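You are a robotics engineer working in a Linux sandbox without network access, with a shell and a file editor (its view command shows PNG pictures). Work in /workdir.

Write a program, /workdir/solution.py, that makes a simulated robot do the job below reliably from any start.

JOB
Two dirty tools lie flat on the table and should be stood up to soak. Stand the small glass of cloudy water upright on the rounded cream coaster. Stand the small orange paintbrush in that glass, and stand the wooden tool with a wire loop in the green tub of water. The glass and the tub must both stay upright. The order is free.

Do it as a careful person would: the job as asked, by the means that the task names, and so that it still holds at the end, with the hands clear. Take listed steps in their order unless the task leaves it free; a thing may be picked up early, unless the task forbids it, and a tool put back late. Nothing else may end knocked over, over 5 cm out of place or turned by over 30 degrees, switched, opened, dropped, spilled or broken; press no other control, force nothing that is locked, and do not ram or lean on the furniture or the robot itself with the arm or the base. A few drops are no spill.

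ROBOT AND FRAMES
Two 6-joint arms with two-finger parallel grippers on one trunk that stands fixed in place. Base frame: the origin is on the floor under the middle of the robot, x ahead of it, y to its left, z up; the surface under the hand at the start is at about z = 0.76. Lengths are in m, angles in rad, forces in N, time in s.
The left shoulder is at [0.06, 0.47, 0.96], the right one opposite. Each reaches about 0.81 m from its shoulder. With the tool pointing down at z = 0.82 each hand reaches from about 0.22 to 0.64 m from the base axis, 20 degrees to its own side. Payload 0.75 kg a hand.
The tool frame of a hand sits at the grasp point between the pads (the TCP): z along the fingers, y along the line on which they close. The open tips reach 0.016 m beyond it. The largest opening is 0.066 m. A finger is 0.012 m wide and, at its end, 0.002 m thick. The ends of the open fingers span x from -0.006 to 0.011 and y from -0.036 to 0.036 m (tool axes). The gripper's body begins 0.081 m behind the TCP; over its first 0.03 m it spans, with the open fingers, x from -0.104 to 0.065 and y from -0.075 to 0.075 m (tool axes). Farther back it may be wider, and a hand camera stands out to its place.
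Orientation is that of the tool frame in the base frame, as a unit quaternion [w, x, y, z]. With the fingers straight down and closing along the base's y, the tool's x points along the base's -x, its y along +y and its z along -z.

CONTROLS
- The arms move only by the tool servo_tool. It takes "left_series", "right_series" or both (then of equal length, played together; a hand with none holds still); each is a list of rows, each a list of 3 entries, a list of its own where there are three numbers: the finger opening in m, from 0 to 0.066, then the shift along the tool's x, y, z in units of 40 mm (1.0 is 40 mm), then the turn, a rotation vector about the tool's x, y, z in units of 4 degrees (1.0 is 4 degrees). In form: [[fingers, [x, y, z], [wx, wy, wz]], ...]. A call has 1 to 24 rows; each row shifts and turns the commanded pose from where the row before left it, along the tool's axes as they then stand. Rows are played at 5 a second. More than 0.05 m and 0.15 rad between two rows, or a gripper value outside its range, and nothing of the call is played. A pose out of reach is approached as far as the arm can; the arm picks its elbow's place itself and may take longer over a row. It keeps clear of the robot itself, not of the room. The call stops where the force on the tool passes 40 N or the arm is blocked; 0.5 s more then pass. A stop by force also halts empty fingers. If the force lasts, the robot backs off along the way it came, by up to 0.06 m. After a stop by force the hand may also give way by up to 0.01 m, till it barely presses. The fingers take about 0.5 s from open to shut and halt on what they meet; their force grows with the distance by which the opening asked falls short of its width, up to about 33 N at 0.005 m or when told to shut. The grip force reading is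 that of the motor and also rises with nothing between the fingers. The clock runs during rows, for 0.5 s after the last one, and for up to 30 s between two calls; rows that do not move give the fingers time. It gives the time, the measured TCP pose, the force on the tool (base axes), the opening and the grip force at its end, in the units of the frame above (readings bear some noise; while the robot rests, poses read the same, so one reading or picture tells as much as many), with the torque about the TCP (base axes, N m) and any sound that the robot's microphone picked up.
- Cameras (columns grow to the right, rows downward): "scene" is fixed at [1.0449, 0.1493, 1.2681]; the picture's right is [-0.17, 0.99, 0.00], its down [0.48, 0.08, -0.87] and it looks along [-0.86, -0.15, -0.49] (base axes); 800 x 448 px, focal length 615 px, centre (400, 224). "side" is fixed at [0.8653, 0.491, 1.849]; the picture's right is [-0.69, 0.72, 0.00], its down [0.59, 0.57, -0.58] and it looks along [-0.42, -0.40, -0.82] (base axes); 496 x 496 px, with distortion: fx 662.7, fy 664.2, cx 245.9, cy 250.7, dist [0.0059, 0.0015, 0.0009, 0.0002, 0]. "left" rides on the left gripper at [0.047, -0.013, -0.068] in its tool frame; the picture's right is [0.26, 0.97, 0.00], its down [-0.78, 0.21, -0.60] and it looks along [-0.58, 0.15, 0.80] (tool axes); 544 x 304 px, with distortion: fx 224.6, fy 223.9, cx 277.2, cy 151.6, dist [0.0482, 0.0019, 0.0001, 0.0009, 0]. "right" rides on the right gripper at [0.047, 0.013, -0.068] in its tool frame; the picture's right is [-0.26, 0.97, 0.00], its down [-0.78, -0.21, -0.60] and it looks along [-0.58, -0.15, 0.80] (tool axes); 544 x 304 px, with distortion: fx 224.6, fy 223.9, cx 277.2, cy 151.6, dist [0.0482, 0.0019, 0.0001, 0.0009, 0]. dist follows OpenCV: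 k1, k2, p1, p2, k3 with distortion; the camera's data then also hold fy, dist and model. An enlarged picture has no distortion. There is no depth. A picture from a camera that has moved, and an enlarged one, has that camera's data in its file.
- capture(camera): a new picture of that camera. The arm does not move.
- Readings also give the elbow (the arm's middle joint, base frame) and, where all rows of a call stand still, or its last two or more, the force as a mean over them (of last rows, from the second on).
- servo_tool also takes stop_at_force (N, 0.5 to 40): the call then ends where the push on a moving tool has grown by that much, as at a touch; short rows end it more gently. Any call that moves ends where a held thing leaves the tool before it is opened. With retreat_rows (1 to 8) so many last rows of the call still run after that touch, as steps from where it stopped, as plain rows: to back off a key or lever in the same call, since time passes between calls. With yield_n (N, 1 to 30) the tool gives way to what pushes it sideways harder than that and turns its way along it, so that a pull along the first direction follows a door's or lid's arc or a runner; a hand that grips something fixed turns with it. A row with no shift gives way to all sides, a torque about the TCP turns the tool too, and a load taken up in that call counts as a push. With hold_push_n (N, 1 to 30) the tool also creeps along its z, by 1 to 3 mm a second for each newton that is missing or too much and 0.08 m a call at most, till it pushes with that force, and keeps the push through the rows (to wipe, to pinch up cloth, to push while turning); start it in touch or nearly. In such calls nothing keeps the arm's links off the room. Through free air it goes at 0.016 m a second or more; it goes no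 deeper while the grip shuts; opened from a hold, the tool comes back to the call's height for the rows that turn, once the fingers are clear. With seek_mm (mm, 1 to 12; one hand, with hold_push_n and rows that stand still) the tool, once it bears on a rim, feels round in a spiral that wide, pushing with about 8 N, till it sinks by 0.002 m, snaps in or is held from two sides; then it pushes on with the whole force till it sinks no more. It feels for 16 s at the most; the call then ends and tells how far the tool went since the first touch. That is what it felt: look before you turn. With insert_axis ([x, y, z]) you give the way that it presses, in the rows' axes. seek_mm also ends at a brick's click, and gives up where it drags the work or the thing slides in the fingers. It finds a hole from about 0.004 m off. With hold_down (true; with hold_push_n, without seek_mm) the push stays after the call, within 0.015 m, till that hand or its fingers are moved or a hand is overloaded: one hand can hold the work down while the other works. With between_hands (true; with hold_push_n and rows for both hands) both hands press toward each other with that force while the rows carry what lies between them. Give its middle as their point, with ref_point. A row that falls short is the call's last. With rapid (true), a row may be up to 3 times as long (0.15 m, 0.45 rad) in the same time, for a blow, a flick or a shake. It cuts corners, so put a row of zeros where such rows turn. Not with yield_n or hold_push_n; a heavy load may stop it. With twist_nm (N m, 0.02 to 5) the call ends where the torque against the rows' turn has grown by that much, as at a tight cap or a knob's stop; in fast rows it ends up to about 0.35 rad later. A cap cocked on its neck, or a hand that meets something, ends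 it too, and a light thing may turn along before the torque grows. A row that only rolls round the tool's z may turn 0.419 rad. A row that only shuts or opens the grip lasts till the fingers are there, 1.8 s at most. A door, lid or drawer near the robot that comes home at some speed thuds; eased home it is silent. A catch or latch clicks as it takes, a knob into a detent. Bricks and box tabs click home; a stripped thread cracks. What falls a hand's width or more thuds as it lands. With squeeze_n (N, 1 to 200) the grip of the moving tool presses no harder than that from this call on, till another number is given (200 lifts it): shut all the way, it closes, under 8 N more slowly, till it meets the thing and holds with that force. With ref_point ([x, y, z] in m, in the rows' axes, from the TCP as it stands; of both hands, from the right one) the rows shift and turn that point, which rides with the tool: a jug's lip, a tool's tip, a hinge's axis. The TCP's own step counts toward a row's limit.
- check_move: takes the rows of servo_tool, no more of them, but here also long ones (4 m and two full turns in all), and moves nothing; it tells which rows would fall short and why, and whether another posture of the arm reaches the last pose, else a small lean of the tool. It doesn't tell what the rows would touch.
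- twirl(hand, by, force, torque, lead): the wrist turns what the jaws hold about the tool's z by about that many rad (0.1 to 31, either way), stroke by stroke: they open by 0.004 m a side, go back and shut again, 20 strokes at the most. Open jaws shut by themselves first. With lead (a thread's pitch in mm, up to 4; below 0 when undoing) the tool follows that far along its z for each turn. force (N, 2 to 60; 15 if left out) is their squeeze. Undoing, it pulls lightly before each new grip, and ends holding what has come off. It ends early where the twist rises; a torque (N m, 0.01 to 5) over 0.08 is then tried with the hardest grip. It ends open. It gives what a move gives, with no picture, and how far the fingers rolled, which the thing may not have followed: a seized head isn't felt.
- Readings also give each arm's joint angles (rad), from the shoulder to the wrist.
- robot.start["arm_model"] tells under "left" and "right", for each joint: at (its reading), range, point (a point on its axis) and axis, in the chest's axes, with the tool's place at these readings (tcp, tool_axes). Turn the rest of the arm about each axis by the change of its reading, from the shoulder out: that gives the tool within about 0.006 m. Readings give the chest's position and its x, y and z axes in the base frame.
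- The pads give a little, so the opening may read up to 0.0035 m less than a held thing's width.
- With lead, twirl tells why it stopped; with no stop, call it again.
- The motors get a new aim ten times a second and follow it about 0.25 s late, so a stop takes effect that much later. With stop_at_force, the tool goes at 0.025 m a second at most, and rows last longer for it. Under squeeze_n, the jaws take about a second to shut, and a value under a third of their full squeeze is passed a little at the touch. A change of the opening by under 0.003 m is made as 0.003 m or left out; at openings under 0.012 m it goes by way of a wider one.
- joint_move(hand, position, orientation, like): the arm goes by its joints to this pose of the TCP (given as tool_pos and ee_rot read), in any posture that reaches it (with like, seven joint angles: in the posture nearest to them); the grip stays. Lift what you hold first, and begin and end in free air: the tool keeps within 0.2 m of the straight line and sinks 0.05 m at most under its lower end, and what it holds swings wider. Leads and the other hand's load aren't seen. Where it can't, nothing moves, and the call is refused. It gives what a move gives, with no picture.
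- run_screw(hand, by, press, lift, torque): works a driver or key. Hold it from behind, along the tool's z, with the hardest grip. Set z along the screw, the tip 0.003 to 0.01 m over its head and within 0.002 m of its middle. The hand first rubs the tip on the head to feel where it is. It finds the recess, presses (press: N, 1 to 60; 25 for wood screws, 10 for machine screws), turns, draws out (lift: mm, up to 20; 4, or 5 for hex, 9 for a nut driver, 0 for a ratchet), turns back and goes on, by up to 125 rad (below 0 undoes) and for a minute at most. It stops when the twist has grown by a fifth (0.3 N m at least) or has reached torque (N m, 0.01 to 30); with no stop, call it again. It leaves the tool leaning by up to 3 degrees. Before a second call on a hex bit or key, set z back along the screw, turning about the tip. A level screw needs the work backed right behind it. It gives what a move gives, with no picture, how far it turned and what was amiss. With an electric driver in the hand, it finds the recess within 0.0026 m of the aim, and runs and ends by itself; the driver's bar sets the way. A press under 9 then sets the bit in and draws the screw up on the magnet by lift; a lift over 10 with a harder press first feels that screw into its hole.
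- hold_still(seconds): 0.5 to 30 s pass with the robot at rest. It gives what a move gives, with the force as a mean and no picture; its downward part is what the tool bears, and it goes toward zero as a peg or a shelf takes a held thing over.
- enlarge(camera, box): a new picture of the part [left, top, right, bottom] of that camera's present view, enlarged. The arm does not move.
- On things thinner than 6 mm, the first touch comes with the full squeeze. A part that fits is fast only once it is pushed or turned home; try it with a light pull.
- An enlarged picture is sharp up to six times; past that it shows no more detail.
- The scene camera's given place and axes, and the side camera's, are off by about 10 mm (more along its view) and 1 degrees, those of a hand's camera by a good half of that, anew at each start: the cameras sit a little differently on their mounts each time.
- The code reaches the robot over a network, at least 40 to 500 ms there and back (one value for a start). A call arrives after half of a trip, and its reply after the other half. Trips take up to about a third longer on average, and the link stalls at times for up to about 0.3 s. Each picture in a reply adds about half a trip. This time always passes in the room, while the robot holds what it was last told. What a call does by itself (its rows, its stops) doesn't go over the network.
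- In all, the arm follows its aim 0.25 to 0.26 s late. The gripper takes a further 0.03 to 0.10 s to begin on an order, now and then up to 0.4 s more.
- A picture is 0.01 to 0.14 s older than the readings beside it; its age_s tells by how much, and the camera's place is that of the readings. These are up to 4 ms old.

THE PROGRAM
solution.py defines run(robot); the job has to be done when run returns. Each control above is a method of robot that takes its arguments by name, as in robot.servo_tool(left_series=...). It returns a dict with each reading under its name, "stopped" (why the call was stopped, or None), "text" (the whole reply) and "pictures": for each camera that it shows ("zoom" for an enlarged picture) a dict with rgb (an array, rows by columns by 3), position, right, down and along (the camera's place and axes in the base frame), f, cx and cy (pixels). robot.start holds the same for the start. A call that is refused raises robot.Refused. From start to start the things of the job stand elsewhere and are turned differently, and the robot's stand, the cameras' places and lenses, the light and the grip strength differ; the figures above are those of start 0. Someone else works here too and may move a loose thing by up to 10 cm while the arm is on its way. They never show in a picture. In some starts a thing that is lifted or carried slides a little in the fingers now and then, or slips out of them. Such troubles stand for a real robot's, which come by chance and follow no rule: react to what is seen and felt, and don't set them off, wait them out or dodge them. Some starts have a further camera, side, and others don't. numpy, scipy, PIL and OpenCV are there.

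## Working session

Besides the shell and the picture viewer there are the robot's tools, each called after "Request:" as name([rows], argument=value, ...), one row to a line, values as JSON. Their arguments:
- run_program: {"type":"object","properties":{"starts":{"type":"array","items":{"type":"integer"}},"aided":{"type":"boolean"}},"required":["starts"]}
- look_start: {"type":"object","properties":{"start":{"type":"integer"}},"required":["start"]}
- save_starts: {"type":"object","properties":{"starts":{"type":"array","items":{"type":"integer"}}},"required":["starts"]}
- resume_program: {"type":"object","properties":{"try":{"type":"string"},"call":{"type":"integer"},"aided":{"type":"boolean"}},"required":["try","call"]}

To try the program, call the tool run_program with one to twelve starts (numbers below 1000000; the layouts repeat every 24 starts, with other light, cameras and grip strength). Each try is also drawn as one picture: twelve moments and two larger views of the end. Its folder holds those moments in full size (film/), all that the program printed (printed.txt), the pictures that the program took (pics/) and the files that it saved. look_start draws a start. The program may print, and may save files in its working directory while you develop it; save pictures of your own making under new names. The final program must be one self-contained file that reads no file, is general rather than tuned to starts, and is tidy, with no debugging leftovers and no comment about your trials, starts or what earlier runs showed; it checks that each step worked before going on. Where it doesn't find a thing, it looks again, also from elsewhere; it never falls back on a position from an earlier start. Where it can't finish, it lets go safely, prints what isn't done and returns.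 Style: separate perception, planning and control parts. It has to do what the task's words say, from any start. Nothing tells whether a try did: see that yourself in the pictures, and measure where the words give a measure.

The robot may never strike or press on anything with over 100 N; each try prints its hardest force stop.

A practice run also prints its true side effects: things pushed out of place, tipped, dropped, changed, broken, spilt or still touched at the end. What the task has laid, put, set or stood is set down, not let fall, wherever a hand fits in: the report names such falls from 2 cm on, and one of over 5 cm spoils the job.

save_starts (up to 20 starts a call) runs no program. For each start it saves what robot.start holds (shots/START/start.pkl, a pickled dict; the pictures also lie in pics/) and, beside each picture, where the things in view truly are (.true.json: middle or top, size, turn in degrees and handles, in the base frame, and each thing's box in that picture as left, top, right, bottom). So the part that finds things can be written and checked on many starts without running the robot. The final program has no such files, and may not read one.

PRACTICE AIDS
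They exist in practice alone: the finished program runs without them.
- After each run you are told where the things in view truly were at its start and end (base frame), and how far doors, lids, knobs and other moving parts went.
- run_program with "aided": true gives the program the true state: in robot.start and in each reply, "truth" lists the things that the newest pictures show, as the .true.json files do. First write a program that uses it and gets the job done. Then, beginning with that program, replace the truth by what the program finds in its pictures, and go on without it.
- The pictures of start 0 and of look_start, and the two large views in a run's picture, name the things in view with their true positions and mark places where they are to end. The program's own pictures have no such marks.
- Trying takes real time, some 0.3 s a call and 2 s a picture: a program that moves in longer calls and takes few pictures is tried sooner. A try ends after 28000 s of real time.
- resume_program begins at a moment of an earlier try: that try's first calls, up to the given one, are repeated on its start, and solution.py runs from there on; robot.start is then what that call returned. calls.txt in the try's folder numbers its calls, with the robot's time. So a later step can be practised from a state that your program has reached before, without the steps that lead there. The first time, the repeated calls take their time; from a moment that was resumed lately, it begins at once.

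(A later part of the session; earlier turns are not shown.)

Request:
run_program(starts=[306,307,308,309,310,311,312,313,314,315,316,317])

```text
start 306: the program ran to its end; ended at 451 s after 429 calls; force stops 0; side effects: none; picture: runs/057_start306/film.png
truly, at the start (base frame, m): small glass middle [0.406, 0.049, 0.785], turned -42.0 degrees; round clay coaster middle [0.303, 0.032, 0.764], turned 85.0 degrees; small paintbrush middle [0.525, 0.023, 0.762], turned -151.0 degrees; wire loop tool middle [0.279, -0.045, 0.766], turned 169.0 degrees; clay reclaim tub middle [0.502, 0.168, 0.793], turned 132.0 degrees; clear plastic film middle [0.338, 0.251, 0.773], its own corners [[0.254, 0.321, 0.76], [0.241, 0.201, 0.76], [0.422, 0.181, 0.76], [0.436, 0.298, 0.76]], 99% lying open; clear parts tray middle [0.336, 0.245, 0.769], turned -90.0 degrees; instruction leaflet middle [0.327, 0.239, 0.76], its own corners [[0.238, 0.297, 0.76], [0.258, 0.159, 0.76], [0.416, 0.182, 0.76], [0.396, 0.32, 0.76]], 100% lying open; lid middle [0.622, 0.259, 0.88], turned -96.0 degrees; vitamin bottle middle [0.622, 0.259, 0.823], turned -96.0 degrees; used paper towel middle [0.294, 0.447, 0.765], its own corners [[0.246, 0.478, 0.763], [0.291, 0.39, 0.765], [0.342, 0.416, 0.763], [0.297, 0.504, 0.764]], 100% lying open; used paper towel middle [0.284, 0.471, 0.77], its own corners [[0.239, 0.533, 0.769], [0.302, 0.395, 0.768], [0.329, 0.409, 0.771], [0.266, 0.547, 0.771]], 90% lying open; clay mould tube middle [0.471, 0.445, 0.784], turned -90.0 degrees
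truly, at the end (base frame, m): small glass middle [0.304, 0.028, 0.793], turned -44.0 degrees; round clay coaster middle [0.303, 0.032, 0.764], turned 86.0 degrees; small paintbrush middle [0.313, 0.034, 0.81], turned -152.0 degrees; wire loop tool middle [0.518, 0.18, 0.813], turned -154.0 degrees; clay reclaim tub middle [0.502, 0.168, 0.793], turned 132.0 degrees; wheel speed dial middle [0.362, 0.531, 0.799], turned to 0.0 degrees (shut 0.0, open 180.0); wheel head middle [0.358, 0.596, 0.841], turned -90.0 degrees; used paper towel middle [0.294, 0.447, 0.765], its own corners [[0.246, 0.478, 0.763], [0.291, 0.39, 0.765], [0.342, 0.416, 0.763], [0.297, 0.504, 0.764]], 100% lying open; used paper towel middle [0.284, 0.471, 0.77], its own corners [[0.239, 0.533, 0.769], [0.302, 0.395, 0.768], [0.329, 0.409, 0.771], [0.266, 0.547, 0.771]], 90% lying open; cardboard box middle [0.376, 0.536, 0.801], turned -71.0 degrees; clear plastic film middle [0.338, 0.251, 0.773], its own corners [[0.254, 0.321, 0.76], [0.241, 0.201, 0.76], [0.422, 0.181, 0.76], [0.436, 0.298, 0.76]], 99% lying open; splash pan middle [0.358, 0.596, 0.827], turned -79.0 degrees; clay mould tube middle [0.471, 0.445, 0.784], turned -90.0 degrees; vase shaping guide middle [0.316, 0.517, 0.767], turned -90.0 degrees; clear parts tray middle [0.336, 0.245, 0.769], turned -90.0 degrees; bowl shaping guide middle [0.331, 0.532, 0.767], turned -90.0 degrees
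truly, parts that move: wheel speed dial turns from 0 (shut) to 180 (open) degrees: 0 at the start, 0 to 0 on the way, 0 at the end
Trying again: the paintbrush is not where it was.

start 307: the program ran to its end; ended at 559 s after 372 calls; force stops 0; side effects: none; picture: runs/057_start307/film.png
truly, at the start (base frame, m): small glass middle [0.443, 0.037, 0.785], turned 108.0 degrees; round clay coaster middle [0.34, 0.073, 0.764], turned 72.0 degrees; small paintbrush middle [0.498, -0.111, 0.762], turned 35.0 degrees; wire loop tool middle [0.366, -0.127, 0.766], turned -68.0 degrees; clay reclaim tub middle [0.551, 0.129, 0.793], turned 128.0 degrees; clear plastic film middle [0.338, 0.251, 0.773], its own corners [[0.254, 0.321, 0.76], [0.241, 0.201, 0.76], [0.422, 0.181, 0.76], [0.436, 0.298, 0.76]], 99% lying open; clear parts tray middle [0.336, 0.245, 0.769], turned -90.0 degrees; instruction leaflet middle [0.327, 0.239, 0.76], its own corners [[0.238, 0.297, 0.76], [0.258, 0.159, 0.76], [0.416, 0.182, 0.76], [0.396, 0.32, 0.76]], 100% lying open; lid middle [0.622, 0.259, 0.88], turned -96.0 degrees; vitamin bottle middle [0.622, 0.259, 0.823], turned -96.0 degrees; clay mould tube middle [0.471, 0.445, 0.784], turned -90.0 degrees; used paper towel middle [0.294, 0.447, 0.765], its own corners [[0.246, 0.477, 0.763], [0.292, 0.39, 0.765], [0.342, 0.416, 0.763], [0.297, 0.504, 0.764]], 100% lying open; used paper towel middle [0.285, 0.471, 0.77], its own corners [[0.24, 0.533, 0.769], [0.302, 0.395, 0.768], [0.329, 0.409, 0.771], [0.267, 0.547, 0.771]], 90% lying open; clay press middle [0.488, 0.471, 0.788], turned -71.0 degrees; wheel speed dial middle [0.362, 0.531, 0.799], turned to 0.0 degrees (shut 0.0, open 180.0);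 torn foil strip middle [0.544, 0.512, 0.832], turned -90.0 degrees
truly, at the end (base frame, m): small glass middle [0.34, 0.071, 0.793], turned 108.0 degrees; round clay coaster middle [0.34, 0.073, 0.764], turned 72.0 degrees; small paintbrush middle [0.337, 0.081, 0.81], turned -64.0 degrees; wire loop tool middle [0.555, 0.11, 0.813], turned 101.0 degrees; clay reclaim tub middle [0.551, 0.129, 0.793], turned 128.0 degrees; wheel speed dial middle [0.362, 0.531, 0.799], turned to 0.0 degrees (shut 0.0, open 180.0); wheel head middle [0.358, 0.596, 0.841], turned -90.0 degrees; used paper towel middle [0.294, 0.447, 0.765], its own corners [[0.246, 0.477, 0.763], [0.292, 0.39, 0.765], [0.342, 0.416, 0.763], [0.297, 0.504, 0.764]], 100% lying open; used paper towel middle [0.285, 0.471, 0.77], its own corners [[0.24, 0.533, 0.769], [0.302, 0.395, 0.768], [0.329, 0.409, 0.771], [0.267, 0.547, 0.771]], 90% lying open; clear plastic film middle [0.338, 0.251, 0.773], its own corners [[0.254, 0.321, 0.76], [0.241, 0.201, 0.76], [0.422, 0.181, 0.76], [0.436, 0.298, 0.76]], 99% lying open; cardboard box middle [0.376, 0.536, 0.801], turned -71.0 degrees; clay mould tube middle [0.471, 0.445, 0.784], turned -90.0 degrees; splash pan middle [0.358, 0.596, 0.827], turned -79.0 degrees; clear parts tray middle [0.336, 0.245, 0.769], turned -90.0 degrees; vase shaping guide middle [0.316, 0.517, 0.767], turned -90.0 degrees; bowl shaping guide middle [0.331, 0.531, 0.767], turned -90.0 degrees
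truly, parts that move: wheel speed dial turns from 0 (shut) to 180 (open) degrees: 0 at the start, 0 to 0 on the way, 0 at the end
Trying again: the left arm stopped: stopped in row 9 (left hand): the held thing left the tool; the commanded pose is now the measured one.

start 308: the program ran to its end; ended at 596 s after 497 calls; force stops 0; side effects: none; picture: runs/057_start308/film.png
truly, at the start (base frame, m): small glass middle [0.35, 0.091, 0.785], turned -22.0 degrees; round clay coaster middle [0.249, 0.062, 0.764], turned 42.0 degrees; small paintbrush middle [0.533, -0.068, 0.762], turned 179.0 degrees; wire loop tool middle [0.405, -0.107, 0.766], turned -19.0 degrees; clay reclaim tub middle [0.493, 0.085, 0.793], turned 166.0 degrees; clear plastic film middle [0.338, 0.301, 0.773], its own corners [[0.254, 0.371, 0.76], [0.241, 0.251, 0.76], [0.422, 0.231, 0.76], [0.436, 0.348, 0.76]], 99% lying open; clear parts tray middle [0.336, 0.295, 0.769], turned -90.0 degrees; instruction leaflet middle [0.327, 0.289, 0.76], its own corners [[0.238, 0.347, 0.76], [0.258, 0.209, 0.76], [0.416, 0.232, 0.76], [0.396, 0.37, 0.76]], 100% lying open
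truly, at the end (base frame, m): small glass middle [0.251, 0.063, 0.793], turned -39.0 degrees; round clay coaster middle [0.249, 0.062, 0.764], turned 42.0 degrees; small paintbrush middle [0.258, 0.07, 0.81], turned -138.0 degrees; wire loop tool middle [0.509, 0.076, 0.813], turned 151.0 degrees; clay reclaim tub middle [0.493, 0.085, 0.793], turned 166.0 degrees; clear plastic film middle [0.338, 0.301, 0.773], its own corners [[0.254, 0.371, 0.76], [0.241, 0.251, 0.76], [0.422, 0.231, 0.76], [0.436, 0.348, 0.76]], 99% lying open; clear parts tray middle [0.336, 0.295, 0.769], turned -90.0 degrees; instruction leaflet middle [0.327, 0.289, 0.76], its own corners [[0.238, 0.347, 0.76], [0.258, 0.209, 0.76], [0.416, 0.232, 0.76], [0.396, 0.37, 0.76]], 100% lying open; used paper towel middle [0.294, 0.497, 0.765], its own corners [[0.246, 0.528, 0.763], [0.291, 0.44, 0.765], [0.342, 0.466, 0.763], [0.297, 0.554, 0.764]], 100% lying open; used paper towel middle [0.284, 0.521, 0.77], its own corners [[0.239, 0.583, 0.769], [0.302, 0.445, 0.768], [0.329, 0.459, 0.771], [0.266, 0.597, 0.771]], 90% lying open; wheel speed dial middle [0.362, 0.581, 0.799], turned to 0.0 degrees (shut 0.0, open 180.0); cardboard box middle [0.376, 0.586, 0.801], turned -71.0 degrees; wheel head middle [0.358, 0.646, 0.841], turned -90.0 degrees; lid middle [0.622, 0.309, 0.88], turned -96.0 degrees; vase shaping guide middle [0.316, 0.567, 0.767], turned -90.0 degrees; splash pan middle [0.358, 0.646, 0.827], turned -79.0 degrees
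truly, parts that move: wheel speed dial turns from 0 (shut) to 180 (open) degrees: 0 at the start, 0 to 0 on the way, 0 at the end; tea light carton lid turns from 0 (shut) to 170 (open) degrees: -0 at the start, -0 to -0 on the way, -0 at the end
Trying again: the paintbrush is not where it was.

start 309: the program ran to its end; ended at 499 s after 384 calls; force stops 0; side effects: none; picture: runs/057_start309/film.png
truly, at the start (base frame, m): small glass middle [0.567, -0.096, 0.785], turned -133.0 degrees; round clay coaster middle [0.306, 0.066, 0.764], turned 93.0 degrees; small paintbrush middle [0.436, -0.059, 0.762], turned 50.0 degrees; wire loop tool middle [0.338, -0.173, 0.766], turned 129.0 degrees; clay reclaim tub middle [0.552, 0.15, 0.793], turned 120.0 degrees; clear plastic film middle [0.388, 0.201, 0.773], its own corners [[0.304, 0.271, 0.76], [0.291, 0.151, 0.76], [0.472, 0.131, 0.76], [0.486, 0.248, 0.76]], 99% lying open; clear parts tray middle [0.386, 0.195, 0.769], turned -90.0 degrees; instruction leaflet middle [0.377, 0.189, 0.76], its own corners [[0.288, 0.247, 0.76], [0.308, 0.109, 0.76], [0.466, 0.132, 0.76], [0.446, 0.27, 0.76]], 100% lying open; used paper towel middle [0.344, 0.397, 0.765], its own corners [[0.296, 0.428, 0.763], [0.341, 0.34, 0.765], [0.392, 0.366, 0.763], [0.347, 0.454, 0.764]], 100% lying open; used paper towel middle [0.334, 0.421, 0.77], its own corners [[0.289, 0.483, 0.769], [0.352, 0.345, 0.768], [0.379, 0.359, 0.771], [0.316, 0.497, 0.771]], 90% lying open; lid middle [0.672, 0.209, 0.88], turned -96.0 degrees; vitamin bottle middle [0.672, 0.209, 0.823], turned -96.0 degrees; vase shaping guide middle [0.366, 0.467, 0.767], turned -90.0 degrees; wheel speed dial middle [0.412,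 0.481, 0.799], turned to 0.0 degrees (shut 0.0, open 180.0); cardboard box middle [0.426, 0.486, 0.801], turned -71.0 degrees; bowl shaping guide middle [0.381, 0.482, 0.767], turned -90.0 degrees
truly, at the end (base frame, m): small glass middle [0.307, 0.063, 0.793], turned -133.0 degrees; round clay coaster middle [0.306, 0.066, 0.764], turned 93.0 degrees; small paintbrush middle [0.305, 0.073, 0.81], turned -80.0 degrees; wire loop tool middle [0.553, 0.129, 0.814], turned 89.0 degrees; clay reclaim tub middle [0.552, 0.15, 0.793], turned 120.0 degrees; wheel head middle [0.408, 0.546, 0.841], turned -90.0 degrees; wheel spindle middle [0.408, 0.546, 0.832], turned to -0.0 degrees (shut 0.0, open 360.0); wheel speed dial middle [0.412, 0.481, 0.799], turned to 0.0 degrees (shut 0.0, open 180.0); used paper towel middle [0.334, 0.421, 0.77], its own corners [[0.289, 0.483, 0.769], [0.352, 0.345, 0.768], [0.379, 0.359, 0.771], [0.316, 0.497, 0.771]], 90% lying open; splash pan middle [0.408, 0.546, 0.827], turned -79.0 degrees; used paper towel middle [0.344, 0.397, 0.765], its own corners [[0.296, 0.428, 0.763], [0.341, 0.34, 0.765], [0.392, 0.366, 0.763], [0.347, 0.454, 0.764]], 100% lying open; cardboard box middle [0.426, 0.486, 0.801], turned -71.0 degrees; vase shaping guide middle [0.366, 0.467, 0.767], turned -90.0 degrees; bowl shaping guide middle [0.381, 0.482, 0.767], turned -90.0 degrees; mini pottery wheel middle [0.408, 0.546, 0.796], turned -79.0 degrees; smeared foil scrap middle [0.291, 0.529, 0.764], its own corners [[0.269, 0.557, 0.763], [0.275, 0.497, 0.763], [0.313, 0.501, 0.763], [0.307, 0.561, 0.763]], 100% lying open
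truly, parts that move: wheel speed dial turns from 0 (shut) to 180 (open) degrees: 0 at the start, 0 to 0 on the way, 0 at the end; wheel spindle turns from 0 (shut) to 360 (open) degrees: -0 at the start, -0 to -0 on the way, -0 at the end

start 310: the program ran to its end; ended at 419 s after 388 calls; force stops 0; side effects: none; picture: runs/057_start310/film.png
truly, at the start (base frame, m): small glass middle [0.588, 0.046, 0.785], turned -90.0 degrees; round clay coaster middle [0.25, -0.044, 0.764], turned -165.0 degrees; small paintbrush middle [0.465, -0.051, 0.762], turned -22.0 degrees; wire loop tool middle [0.343, -0.116, 0.766], turned 99.0 degrees; clay reclaim tub middle [0.493, 0.099, 0.793], turned -58.0 degrees; clear plastic film middle [0.338, 0.251, 0.773], its own corners [[0.254, 0.321, 0.76], [0.241, 0.201, 0.76], [0.422, 0.181, 0.76], [0.436, 0.298, 0.76]], 99% lying open; clear parts tray middle [0.336, 0.245, 0.769], turned -90.0 degrees; instruction leaflet middle [0.327, 0.239, 0.76], its own corners [[0.238, 0.297, 0.76], [0.258, 0.159, 0.76], [0.416, 0.182, 0.76], [0.396, 0.32, 0.76]], 100% lying open; lid middle [0.622, 0.259, 0.88], turned -96.0 degrees; vitamin bottle middle [0.622, 0.259, 0.823], turned -96.0 degrees; clay mould tube middle [0.471, 0.445, 0.784], turned -90.0 degrees; used paper towel middle [0.294, 0.447, 0.765], its own corners [[0.246, 0.477, 0.763], [0.292, 0.39, 0.765], [0.342, 0.416, 0.763], [0.297, 0.504, 0.764]], 100% lying open; used paper towel middle [0.285, 0.471, 0.77], its own corners [[0.24, 0.533, 0.769], [0.302, 0.395, 0.768], [0.329, 0.409, 0.771], [0.267, 0.547, 0.771]], 90% lying open; clay press middle [0.488, 0.471, 0.788], turned -71.0 degrees; torn foil strip middle [0.544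, 0.512, 0.832], turned -90.0 degrees; wheel speed dial middle [0.362, 0.531, 0.799], turned to 0.0 degrees (shut 0.0, open 180.0)
truly, at the end (base frame, m): small glass middle [0.25, -0.045, 0.793], turned -81.0 degrees; round clay coaster middle [0.25, -0.044, 0.764], turned -165.0 degrees; small paintbrush middle [0.26, -0.041, 0.81], turned -151.0 degrees; wire loop tool middle [0.482, 0.083, 0.813], turned 61.0 degrees; clay reclaim tub middle [0.493, 0.099, 0.793], turned -58.0 degrees; wheel speed dial middle [0.362, 0.531, 0.799], turned to 0.0 degrees (shut 0.0, open 180.0); used paper towel middle [0.294, 0.447, 0.765], its own corners [[0.246, 0.477, 0.763], [0.292, 0.39, 0.765], [0.342, 0.416, 0.763], [0.297, 0.504, 0.764]], 100% lying open; wheel head middle [0.358, 0.596, 0.841], turned -90.0 degrees; used paper towel middle [0.285, 0.471, 0.77], its own corners [[0.24, 0.533, 0.769], [0.302, 0.395, 0.768], [0.329, 0.409, 0.771], [0.267, 0.547, 0.771]], 90% lying open; clear plastic film middle [0.338, 0.251, 0.773], its own corners [[0.254, 0.321, 0.76], [0.241, 0.201, 0.76], [0.422, 0.181, 0.76], [0.436, 0.298, 0.76]], 99% lying open; cardboard box middle [0.376, 0.536, 0.801], turned -71.0 degrees; clay mould tube middle [0.471, 0.445, 0.784], turned -90.0 degrees; splash pan middle [0.358, 0.596, 0.827], turned -79.0 degrees; vase shaping guide middle [0.316, 0.517, 0.767], turned -90.0 degrees; clear parts tray middle [0.336, 0.245, 0.769], turned -90.0 degrees; bowl shaping guide middle [0.331, 0.531, 0.767], turned -90.0 degrees
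truly, parts that move: wheel speed dial turns from 0 (shut) to 180 (open) degrees: 0 at the start, 0 to 0 on the way, 0 at the end; tea light carton lid turns from 0 (shut) to 170 (open) degrees: -0 at the start, -0 to -0 on the way, -0 at the end

start 311: the program ran to its end; ended at 436 s after 426 calls; force stops 0; side effects: none; picture: runs/057_start311/film.png
truly, at the start (base frame, m): small glass middle [0.544, 0.0, 0.785], turned -138.0 degrees; round clay coaster middle [0.31, 0.074, 0.764], turned 47.0 degrees; small paintbrush middle [0.586, -0.164, 0.762], turned 99.0 degrees; wire loop tool middle [0.326, -0.159, 0.766], turned -174.0 degrees; clay reclaim tub middle [0.586, 0.095, 0.793], turned 8.0 degrees; clear plastic film middle [0.388, 0.201, 0.773], its own corners [[0.304, 0.271, 0.76], [0.291, 0.151, 0.76], [0.472, 0.131, 0.76], [0.486, 0.248, 0.76]], 99% lying open; clear parts tray middle [0.386, 0.195, 0.769], turned -90.0 degrees; instruction leaflet middle [0.377, 0.189, 0.76], its own corners [[0.288, 0.247, 0.76], [0.308, 0.109, 0.76], [0.466, 0.132, 0.76], [0.446, 0.27, 0.76]], 100% lying open; used paper towel middle [0.344, 0.397, 0.765], its own corners [[0.296, 0.428, 0.763], [0.341, 0.34, 0.765], [0.392, 0.366, 0.763], [0.347, 0.454, 0.764]], 100% lying open; used paper towel middle [0.334, 0.421, 0.77], its own corners [[0.289, 0.483, 0.769], [0.352, 0.345, 0.768], [0.379, 0.359, 0.771], [0.316, 0.497, 0.771]], 90% lying open
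truly, at the end (base frame, m): small glass middle [0.308, 0.075, 0.793], turned -135.0 degrees; round clay coaster middle [0.31, 0.074, 0.764], turned 47.0 degrees; small paintbrush middle [0.318, 0.077, 0.81], turned -164.0 degrees; wire loop tool middle [0.594, 0.078, 0.813], turned 123.0 degrees; clay reclaim tub middle [0.586, 0.095, 0.793], turned 8.0 degrees; wheel head middle [0.408, 0.546, 0.841], turned -90.0 degrees; wheel speed dial middle [0.412, 0.481, 0.799], turned to 0.0 degrees (shut 0.0, open 180.0); used paper towel middle [0.334, 0.421, 0.77], its own corners [[0.289, 0.483, 0.769], [0.352, 0.345, 0.768], [0.379, 0.359, 0.771], [0.316, 0.497, 0.771]], 90% lying open; used paper towel middle [0.344, 0.397, 0.765], its own corners [[0.296, 0.428, 0.763], [0.341, 0.34, 0.765], [0.392, 0.366, 0.763], [0.347, 0.454, 0.764]], 100% lying open; splash pan middle [0.408, 0.546, 0.827], turned -79.0 degrees; cardboard box middle [0.426, 0.486, 0.801], turned -71.0 degrees; vase shaping guide middle [0.366, 0.467, 0.767], turned -90.0 degrees; bowl shaping guide middle [0.381, 0.482, 0.767], turned -90.0 degrees; mini pottery wheel middle [0.408, 0.546, 0.796], turned -79.0 degrees; smeared foil scrap middle [0.291, 0.529, 0.764], its own corners [[0.269, 0.557, 0.763], [0.275, 0.497, 0.763], [0.313, 0.501, 0.763], [0.307, 0.561, 0.763]], 100% lying open; clay comb middle [0.34, 0.544, 0.764], turned -90.0 degrees
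truly, parts that move: wheel speed dial turns from 0 (shut) to 180 (open) degrees: 0 at the start, 0 to 0 on the way, 0 at the end
Trying again: the wire loop tool cannot be taken as planned where it now is.

start 312: the program ran to its end; ended at 712 s after 419 calls; force stops 0; side effects: none; picture: runs/057_start312/film.png
truly, at the start (base frame, m): small glass middle [0.574, -0.072, 0.785], turned -102.0 degrees; round clay coaster middle [0.3, -0.037, 0.764], turned 163.0 degrees; small paintbrush middle [0.458, -0.107, 0.762], turned 39.0 degrees; wire loop tool middle [0.341, -0.2, 0.766], turned -19.0 degrees; clay reclaim tub middle [0.551, 0.215, 0.793], turned 170.0 degrees; clear plastic film middle [0.388, 0.201, 0.773], its own corners [[0.304, 0.271, 0.76], [0.291, 0.151, 0.76], [0.472, 0.131, 0.76], [0.486, 0.248, 0.76]], 99% lying open; clear parts tray middle [0.386, 0.195, 0.769], turned -90.0 degrees; instruction leaflet middle [0.377, 0.189, 0.76], its own corners [[0.288, 0.247, 0.76], [0.308, 0.109, 0.76], [0.466, 0.132, 0.76], [0.446, 0.27, 0.76]], 100% lying open; used paper towel middle [0.344, 0.397, 0.765], its own corners [[0.296, 0.427, 0.763], [0.342, 0.34, 0.765], [0.392, 0.366, 0.763], [0.347, 0.454, 0.764]], 100% lying open; lid middle [0.672, 0.209, 0.88], turned -96.0 degrees
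truly, at the end (base frame, m): small glass middle [0.301, -0.037, 0.793], turned -117.0 degrees; round clay coaster middle [0.3, -0.037, 0.764], turned 163.0 degrees; small paintbrush middle [0.299, -0.027, 0.81], turned -78.0 degrees; wire loop tool middle [0.543, 0.196, 0.814], turned 61.0 degrees; clay reclaim tub middle [0.551, 0.215, 0.793], turned 170.0 degrees; wheel head middle [0.408, 0.546, 0.841], turned -90.0 degrees; wheel speed dial middle [0.412, 0.481, 0.799], turned to 0.0 degrees (shut 0.0, open 180.0); wheel spindle middle [0.408, 0.546, 0.832], turned to -0.0 degrees (shut 0.0, open 360.0); used paper towel middle [0.335, 0.421, 0.77], its own corners [[0.29, 0.483, 0.769], [0.352, 0.345, 0.768], [0.379, 0.359, 0.771], [0.317, 0.497, 0.771]], 90% lying open; used paper towel middle [0.344, 0.397, 0.765], its own corners [[0.296, 0.427, 0.763], [0.342, 0.34, 0.765], [0.392, 0.366, 0.763], [0.347, 0.454, 0.764]], 100% lying open; splash pan middle [0.408, 0.546, 0.827], turned -79.0 degrees; cardboard box middle [0.426, 0.486, 0.801], turned -71.0 degrees; vase shaping guide middle [0.366, 0.467, 0.767], turned -90.0 degrees; bowl shaping guide middle [0.381, 0.481, 0.767], turned -90.0 degrees; mini pottery wheel middle [0.408, 0.546, 0.796], turned -79.0 degrees; smeared foil scrap middle [0.291, 0.529, 0.764], its own corners [[0.269, 0.557, 0.763], [0.275, 0.497, 0.763], [0.313, 0.501, 0.763], [0.307, 0.561, 0.763]], 100% lying open
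truly, parts that move: wheel speed dial turns from 0 (shut) to 180 (open) degrees: 0 at the start, 0 to 0 on the way, 0 at the end; wheel spindle turns from 0 (shut) to 360 (open) degrees: -0 at the start, -0 to -0 on the way, -0 at the end
Trying again: the paintbrush cannot be taken as planned where it now is.

start 313: the program ran to its end; ended at 380 s after 317 calls; force stops 0; side effects: none; picture: runs/057_start313/film.png
truly, at the start (base frame, m): small glass middle [0.444, -0.017, 0.785], turned -85.0 degrees; round clay coaster middle [0.293, 0.039, 0.764], turned -94.0 degrees; small paintbrush middle [0.446, -0.124, 0.762], turned 72.0 degrees; wire loop tool middle [0.306, -0.051, 0.766], turned -179.0 degrees; clay reclaim tub middle [0.544, 0.066, 0.793], turned 164.0 degrees; clear plastic film middle [0.388, 0.201, 0.773], its own corners [[0.304, 0.271, 0.76], [0.291, 0.151, 0.76], [0.472, 0.131, 0.76], [0.486, 0.248, 0.76]], 99% lying open; clear parts tray middle [0.386, 0.195, 0.769], turned -90.0 degrees; instruction leaflet middle [0.377, 0.189, 0.76], its own corners [[0.288, 0.247, 0.76], [0.308, 0.109, 0.76], [0.466, 0.132, 0.76], [0.446, 0.27, 0.76]], 100% lying open; used paper towel middle [0.344, 0.397, 0.765], its own corners [[0.296, 0.428, 0.763], [0.341, 0.34, 0.765], [0.392, 0.366, 0.763], [0.347, 0.454, 0.764]], 100% lying open; lid middle [0.672, 0.209, 0.88], turned -96.0 degrees; used paper towel middle [0.334, 0.421, 0.77], its own corners [[0.289, 0.483, 0.769], [0.352, 0.345, 0.768], [0.379, 0.359, 0.771], [0.316, 0.497, 0.771]], 90% lying open; clay mould tube middle [0.521, 0.395, 0.784], turned -90.0 degrees; vitamin bottle middle [0.672, 0.209, 0.823], turned -96.0 degrees; wheel speed dial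 middle [0.412, 0.481, 0.799], turned to 0.0 degrees (shut 0.0, open 180.0); vase shaping guide middle [0.366, 0.467, 0.767], turned -90.0 degrees; cardboard box middle [0.426, 0.486, 0.801], turned -71.0 degrees
truly, at the end (base frame, m): small glass middle [0.293, 0.042, 0.793], turned -93.0 degrees; round clay coaster middle [0.293, 0.039, 0.764], turned -94.0 degrees; small paintbrush middle [0.304, 0.042, 0.81], turned -179.0 degrees; wire loop tool middle [0.547, 0.048, 0.813], turned 101.0 degrees; clay reclaim tub middle [0.544, 0.066, 0.793], turned 164.0 degrees; wheel head middle [0.408, 0.546, 0.841], turned -90.0 degrees; wheel speed dial middle [0.412, 0.481, 0.799], turned to 0.0 degrees (shut 0.0, open 180.0); used paper towel middle [0.334, 0.421, 0.77], its own corners [[0.289, 0.483, 0.769], [0.352, 0.345, 0.768], [0.379, 0.359, 0.771], [0.316, 0.497, 0.771]], 90% lying open; used paper towel middle [0.344, 0.397, 0.765], its own corners [[0.296, 0.428, 0.763], [0.341, 0.34, 0.765], [0.392, 0.366, 0.763], [0.347, 0.454, 0.764]], 100% lying open; splash pan middle [0.408, 0.546, 0.827], turned -79.0 degrees; cardboard box middle [0.426, 0.486, 0.801], turned -71.0 degrees; vase shaping guide middle [0.366, 0.467, 0.767], turned -90.0 degrees; bowl shaping guide middle [0.381, 0.482, 0.767], turned -90.0 degrees; mini pottery wheel middle [0.408, 0.546, 0.796], turned -79.0 degrees; smeared foil scrap middle [0.291, 0.529, 0.764], its own corners [[0.269, 0.557, 0.763], [0.275, 0.497, 0.763], [0.313, 0.501, 0.763], [0.307, 0.561, 0.763]], 100% lying open; clay mould tube middle [0.521, 0.395, 0.784], turned -90.0 degrees
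truly, parts that move: wheel speed dial turns from 0 (shut) to 180 (open) degrees: 0 at the start, 0 to 0 on the way, 0 at the end

start 314: the program ran to its end; ended at 572 s after 462 calls; force stops 0; side effects: none; picture: runs/057_start314/film.png
truly, at the start (base frame, m): small glass middle [0.353, -0.03, 0.785], turned -176.0 degrees; round clay coaster middle [0.384, 0.115, 0.764], turned 74.0 degrees; small paintbrush middle [0.47, -0.054, 0.762], turned -160.0 degrees; wire loop tool middle [0.321, -0.136, 0.766], turned 44.0 degrees; clay reclaim tub middle [0.565, 0.049, 0.793], turned -130.0 degrees; clear plastic film middle [0.338, 0.251, 0.773], its own corners [[0.254, 0.321, 0.76], [0.241, 0.201, 0.76], [0.422, 0.181, 0.76], [0.436, 0.298, 0.76]], 99% lying open; clear parts tray middle [0.336, 0.245, 0.769], turned -90.0 degrees; instruction leaflet middle [0.327, 0.239, 0.76], its own corners [[0.238, 0.297, 0.76], [0.258, 0.159, 0.76], [0.416, 0.182, 0.76], [0.396, 0.32, 0.76]], 100% lying open; lid middle [0.622, 0.259, 0.88], turned -96.0 degrees; vitamin bottle middle [0.622, 0.259, 0.823], turned -96.0 degrees; used paper towel middle [0.294, 0.447, 0.765], its own corners [[0.246, 0.477, 0.763], [0.292, 0.39, 0.765], [0.342, 0.416, 0.763], [0.297, 0.504, 0.764]], 100% lying open; clay mould tube middle [0.471, 0.445, 0.784], turned -90.0 degrees; used paper towel middle [0.285, 0.471, 0.77], its own corners [[0.24, 0.533, 0.769], [0.302, 0.395, 0.768], [0.329, 0.409, 0.771], [0.267, 0.547, 0.771]], 90% lying open
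truly, at the end (base frame, m): small glass middle [0.385, 0.111, 0.793], turned -176.0 degrees; round clay coaster middle [0.384, 0.115, 0.764], turned 74.0 degrees; small paintbrush middle [0.393, 0.116, 0.81], turned -149.0 degrees; wire loop tool middle [0.576, 0.031, 0.815], turned 117.0 degrees; clay reclaim tub middle [0.565, 0.049, 0.793], turned -130.0 degrees; wheel speed dial middle [0.362, 0.531, 0.799], turned to 0.0 degrees (shut 0.0, open 180.0); wheel head middle [0.358, 0.596, 0.841], turned -90.0 degrees; used paper towel middle [0.294, 0.447, 0.765], its own corners [[0.246, 0.477, 0.763], [0.292, 0.39, 0.765], [0.342, 0.416, 0.763], [0.297, 0.504, 0.764]], 100% lying open; used paper towel middle [0.285, 0.471, 0.77], its own corners [[0.24, 0.533, 0.769], [0.302, 0.395, 0.768], [0.329, 0.409, 0.771], [0.267, 0.547, 0.771]], 90% lying open; cardboard box middle [0.376, 0.536, 0.801], turned -71.0 degrees; clear plastic film middle [0.338, 0.251, 0.773], its own corners [[0.254, 0.321, 0.76], [0.241, 0.201, 0.76], [0.422, 0.181, 0.76], [0.436, 0.298, 0.76]], 99% lying open; clay mould tube middle [0.471, 0.445, 0.784], turned -90.0 degrees; splash pan middle [0.358, 0.596, 0.827], turned -79.0 degrees; vase shaping guide middle [0.316, 0.517, 0.767], turned -90.0 degrees; clear parts tray middle [0.336, 0.245, 0.769], turned -90.0 degrees; bowl shaping guide middle [0.331, 0.531, 0.767], turned -90.0 degrees
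truly, parts that move: wheel speed dial turns from 0 (shut) to 180 (open) degrees: 0 at the start, 0 to 0 on the way, 0 at the end; tea light carton lid turns from 0 (shut) to 170 (open) degrees: -0 at the start, -0 to -0 on the way, -0 at the end

start 315: the program ran to its end; ended at 338 s after 317 calls; force stops 0; side effects: none; picture: runs/057_start315/film.png
truly, at the start (base frame, m): small glass middle [0.482, -0.057, 0.785], turned -53.0 degrees; round clay coaster middle [0.34, 0.113, 0.764], turned 82.0 degrees; small paintbrush middle [0.389, 0.011, 0.762], turned 90.0 degrees; wire loop tool middle [0.303, -0.042, 0.766], turned 31.0 degrees; clay reclaim tub middle [0.565, 0.13, 0.793], turned 137.0 degrees; clear plastic film middle [0.338, 0.251, 0.773], its own corners [[0.254, 0.321, 0.76], [0.241, 0.201, 0.76], [0.422, 0.181, 0.76], [0.436, 0.298, 0.76]], 99% lying open; clear parts tray middle [0.336, 0.245, 0.769], turned -90.0 degrees; instruction leaflet middle [0.327, 0.239, 0.76], its own corners [[0.238, 0.297, 0.76], [0.258, 0.159, 0.76], [0.416, 0.182, 0.76], [0.396, 0.32, 0.76]], 100% lying open; lid middle [0.622, 0.259, 0.88], turned -96.0 degrees; vitamin bottle middle [0.622, 0.259, 0.823], turned -96.0 degrees; used paper towel middle [0.294, 0.447, 0.765], its own corners [[0.246, 0.478, 0.763], [0.291, 0.39, 0.765], [0.342, 0.416, 0.763], [0.297, 0.504, 0.764]], 100% lying open
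truly, at the end (base frame, m): small glass middle [0.34, 0.113, 0.793], turned -68.0 degrees; round clay coaster middle [0.34, 0.113, 0.764], turned 82.0 degrees; small paintbrush middle [0.341, 0.123, 0.81], turned -88.0 degrees; wire loop tool middle [0.572, 0.11, 0.815], turned 103.0 degrees; clay reclaim tub middle [0.565, 0.13, 0.793], turned 137.0 degrees; wheel head middle [0.358, 0.596, 0.841], turned -90.0 degrees; wheel speed dial middle [0.362, 0.531, 0.799], turned to 0.0 degrees (shut 0.0, open 180.0); used paper towel middle [0.294, 0.447, 0.765], its own corners [[0.246, 0.478, 0.763], [0.291, 0.39, 0.765], [0.342, 0.416, 0.763], [0.297, 0.504, 0.764]], 100% lying open; used paper towel middle [0.284, 0.471, 0.77], its own corners [[0.239, 0.533, 0.769], [0.302, 0.395, 0.768], [0.329, 0.409, 0.771], [0.266, 0.547, 0.771]], 90% lying open; cardboard box middle [0.376, 0.536, 0.801], turned -71.0 degrees; splash pan middle [0.358, 0.596, 0.827], turned -79.0 degrees; clear plastic film middle [0.338, 0.251, 0.773], its own corners [[0.254, 0.321, 0.76], [0.241, 0.201, 0.76], [0.422, 0.181, 0.76], [0.436, 0.298, 0.76]], 99% lying open; vase shaping guide middle [0.316, 0.517, 0.767], turned -90.0 degrees; clear parts tray middle [0.336, 0.245, 0.769], turned -90.0 degrees; bowl shaping guide middle [0.331, 0.532, 0.767], turned -90.0 degrees; instruction leaflet middle [0.327, 0.239, 0.76], its own corners [[0.238, 0.297, 0.76], [0.258, 0.159, 0.76], [0.416, 0.182, 0.76], [0.396, 0.32, 0.76]], 100% lying open
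truly, parts that move: wheel speed dial turns from 0 (shut) to 180 (open) degrees: 0 at the start, 0 to 0 on the way, 0 at the end

start 316: the program ran to its end; ended at 482 s after 379 calls; force stops 0; side effects: none; picture: runs/057_start316/film.png
truly, at the start (base frame, m): small glass middle [0.507, -0.033, 0.785], turned 37.0 degrees; round clay coaster middle [0.283, 0.115, 0.764], turned -163.0 degrees; small paintbrush middle [0.399, -0.163, 0.762], turned -57.0 degrees; wire loop tool middle [0.296, -0.12, 0.766], turned 49.0 degrees; clay reclaim tub middle [0.554, 0.142, 0.793], turned 179.0 degrees; clear plastic film middle [0.338, 0.251, 0.773], its own corners [[0.254, 0.321, 0.76], [0.241, 0.201, 0.76], [0.422, 0.181, 0.76], [0.436, 0.298, 0.76]], 99% lying open; clear parts tray middle [0.336, 0.245, 0.769], turned -90.0 degrees; instruction leaflet middle [0.327, 0.239, 0.76], its own corners [[0.238, 0.297, 0.76], [0.258, 0.159, 0.76], [0.416, 0.182, 0.76], [0.396, 0.32, 0.76]], 100% lying open; lid middle [0.622, 0.259, 0.88], turned -96.0 degrees; vitamin bottle middle [0.622, 0.259, 0.823], turned -96.0 degrees; used paper towel middle [0.294, 0.447, 0.765], its own corners [[0.246, 0.478, 0.763], [0.291, 0.39, 0.765], [0.342, 0.416, 0.763], [0.297, 0.504, 0.764]], 100% lying open; used paper towel middle [0.284, 0.471, 0.77], its own corners [[0.239, 0.533, 0.769], [0.302, 0.395, 0.768], [0.329, 0.409, 0.771], [0.266, 0.547, 0.771]], 90% lying open; clay press middle [0.488, 0.471, 0.788], turned -71.0 degrees; wheel speed dial middle [0.362, 0.531, 0.799], turned to 0.0 degrees (shut 0.0, open 180.0)
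truly, at the end (base frame, m): small glass middle [0.284, 0.118, 0.793], turned 67.0 degrees; round clay coaster middle [0.283, 0.115, 0.764], turned -163.0 degrees; small paintbrush middle [0.282, 0.128, 0.81], turned -77.0 degrees; wire loop tool middle [0.554, 0.123, 0.813], turned 96.0 degrees; clay reclaim tub middle [0.554, 0.143, 0.793], turned 179.0 degrees; wheel speed dial middle [0.362, 0.531, 0.799], turned to 0.0 degrees (shut 0.0, open 180.0); wheel head middle [0.358, 0.596, 0.841], turned -90.0 degrees; used paper towel middle [0.294, 0.447, 0.765], its own corners [[0.246, 0.478, 0.763], [0.291, 0.39, 0.765], [0.342, 0.416, 0.763], [0.297, 0.504, 0.764]], 100% lying open; used paper towel middle [0.284, 0.471, 0.77], its own corners [[0.239, 0.533, 0.769], [0.302, 0.395, 0.768], [0.329, 0.409, 0.771], [0.266, 0.547, 0.771]], 90% lying open; cardboard box middle [0.376, 0.536, 0.801], turned -71.0 degrees; clear plastic film middle [0.338, 0.251, 0.773], its own corners [[0.254, 0.321, 0.76], [0.241, 0.201, 0.76], [0.422, 0.181, 0.76], [0.436, 0.298, 0.76]], 99% lying open; splash pan middle [0.358, 0.596, 0.827], turned -79.0 degrees; vase shaping guide middle [0.316, 0.517, 0.767], turned -90.0 degrees; clear parts tray middle [0.336, 0.245, 0.769], turned -90.0 degrees; bowl shaping guide middle [0.331, 0.532, 0.767], turned -90.0 degrees; instruction leaflet middle [0.327, 0.239, 0.76], its own corners [[0.238, 0.297, 0.76], [0.258, 0.159, 0.76], [0.416, 0.182, 0.76], [0.396, 0.32, 0.76]], 100% lying open
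truly, parts that move: wheel speed dial turns from 0 (shut) to 180 (open) degrees: 0 at the start, 0 to 0 on the way, 0 at the end; wheel spindle turns from 0 (shut) to 360 (open) degrees: -0 at the start, -0 to -0 on the way, -0 at the end

start 317: the program ran to its end; ended at 563 s after 420 calls; force stops 0; side effects: none; picture: runs/057_start317/film.png
truly, at the start (base frame, m): small glass middle [0.387, -0.063, 0.785], turned -17.0 degrees; round clay coaster middle [0.292, 0.111, 0.764], turned 13.0 degrees; small paintbrush middle [0.488, -0.05, 0.762], turned -151.0 degrees; wire loop tool middle [0.25, -0.137, 0.766], turned 96.0 degrees; clay reclaim tub middle [0.42, 0.097, 0.793], turned 113.0 degrees; clear plastic film middle [0.338, 0.251, 0.773], its own corners [[0.254, 0.321, 0.76], [0.241, 0.201, 0.76], [0.422, 0.181, 0.76], [0.436, 0.298, 0.76]], 99% lying open; clear parts tray middle [0.336, 0.245, 0.769], turned -90.0 degrees; instruction leaflet middle [0.327, 0.239, 0.76], its own corners [[0.238, 0.297, 0.76], [0.258, 0.159, 0.76], [0.416, 0.182, 0.76], [0.396, 0.32, 0.76]], 100% lying open; lid middle [0.622, 0.259, 0.88], turned -96.0 degrees; vitamin bottle middle [0.622, 0.259, 0.823], turned -96.0 degrees; used paper towel middle [0.294, 0.447, 0.765], its own corners [[0.246, 0.477, 0.763], [0.292, 0.39, 0.765], [0.342, 0.416, 0.763], [0.297, 0.504, 0.764]], 100% lying open; used paper towel middle [0.285, 0.471, 0.77], its own corners [[0.24, 0.533, 0.769], [0.302, 0.395, 0.768], [0.329, 0.409, 0.771], [0.267, 0.547, 0.771]], 90% lying open
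truly, at the end (base frame, m): small glass middle [0.291, 0.112, 0.793], turned -41.0 degrees; round clay coaster middle [0.292, 0.111, 0.764], turned 13.0 degrees; small paintbrush middle [0.299, 0.118, 0.81], turned -153.0 degrees; wire loop tool middle [0.438, 0.108, 0.815], turned -151.0 degrees; clay reclaim tub middle [0.42, 0.097, 0.793], turned 113.0 degrees; used paper towel middle [0.294, 0.447, 0.765], its own corners [[0.246, 0.477, 0.763], [0.292, 0.39, 0.765], [0.342, 0.416, 0.763], [0.297, 0.504, 0.764]], 100% lying open; wheel head middle [0.358, 0.596, 0.841], turned -90.0 degrees; used paper towel middle [0.285, 0.471, 0.77], its own corners [[0.24, 0.533, 0.769], [0.302, 0.395, 0.768], [0.329, 0.409, 0.771], [0.267, 0.547, 0.771]], 90% lying open; cardboard box middle [0.376, 0.536, 0.801], turned -71.0 degrees; clear plastic film middle [0.338, 0.251, 0.773], its own corners [[0.254, 0.321, 0.76], [0.241, 0.201, 0.76], [0.422, 0.181, 0.76], [0.436, 0.298, 0.76]], 99% lying open; splash pan middle [0.358, 0.596, 0.827], turned -79.0 degrees; vase shaping guide middle [0.316, 0.517, 0.767], turned -90.0 degrees; clear parts tray middle [0.336, 0.245, 0.769], turned -90.0 degrees; bowl shaping guide middle [0.331, 0.531, 0.767], turned -90.0 degrees; instruction leaflet middle [0.327, 0.239, 0.76], its own corners [[0.238, 0.297, 0.76], [0.258, 0.159, 0.76], [0.416, 0.182, 0.76], [0.396, 0.32, 0.76]], 100% lying open; clay press middle [0.488, 0.471, 0.788], turned -71.0 degrees
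truly, parts that move: wheel spindle turns from 0 (shut) to 360 (open) degrees: -0 at the start, -0 to -0 on the way, -0 at the end
Trying again: the wire loop tool cannot be taken as planned where it now is.
```

```bash
cd /workdir; md5sum solution.py runs/057_start317/solution.py runs/056_start294/solution.py; python3 - <<'P'
import glob,cv2,numpy as np
runs=sorted(glob.glob('runs/05[67]_start*')); tiles=[]
for r in runs:
    im=cv2.imread(sorted(glob.glob(r+'/film/11_*.png'))[0]); h,w=im.shape[:2]
    t=im[int(h*0.55):,int(w*0.25):int(w*0.9)]; t=cv2.resize(t,(480,186),interpolation=cv2.INTER_AREA)
    cv2.putText(t,r[-3:],(4,18),0,0.6,(0,255,255),2); tiles.append(t)
print(im.shape,len(tiles))
cv2.imwrite('view/ends_056_057.png',np.vstack([np.hstack(tiles[i:i+4]) for i in range(0,24,4)]))
P
for r in runs/05[67]_start*; do if [ -s $r/printed.txt ]; then echo "$r: $(cut -c1-110 $r/printed.txt | tr '\n' '|')"; fi; done
```

```text
3262127bb0dc786a5f377fe485b18b6b  solution.py
3262127bb0dc786a5f377fe485b18b6b  runs/057_start317/solution.py
3262127bb0dc786a5f377fe485b18b6b  runs/056_start294/solution.py
(400, 640, 3) 24
runs/056_start294: Trying again: the paintbrush cannot be taken as planned where it now is.|
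runs/056_start295: Trying again: the wire loop tool cannot be taken as planned where it now is.|
runs/056_start300: Trying again: the left arm stopped: stopped in row 11 (left hand): the held thing left the tool; the commanded|Trying again: the left arm stopped: stopped in row 10 (left hand): the held thing left the tool; the commanded|
runs/056_start303: Trying again: the right arm stopped: stopped in row 9 (right hand): the held thing left the tool; the commande|
runs/056_start305: Trying again: the paintbrush cannot be taken as planned where it now is.|
runs/057_start306: Trying again: the paintbrush is not where it was.|
runs/057_start307: Trying again: the left arm stopped: stopped in row 9 (left hand): the held thing left the tool; the commanded |
runs/057_start308: Trying again: the paintbrush is not where it was.|
runs/057_start311: Trying again: the wire loop tool cannot be taken as planned where it now is.|
runs/057_start312: Trying again: the paintbrush cannot be taken as planned where it now is.|
runs/057_start317: Trying again: the wire loop tool cannot be taken as planned where it now is.|
```

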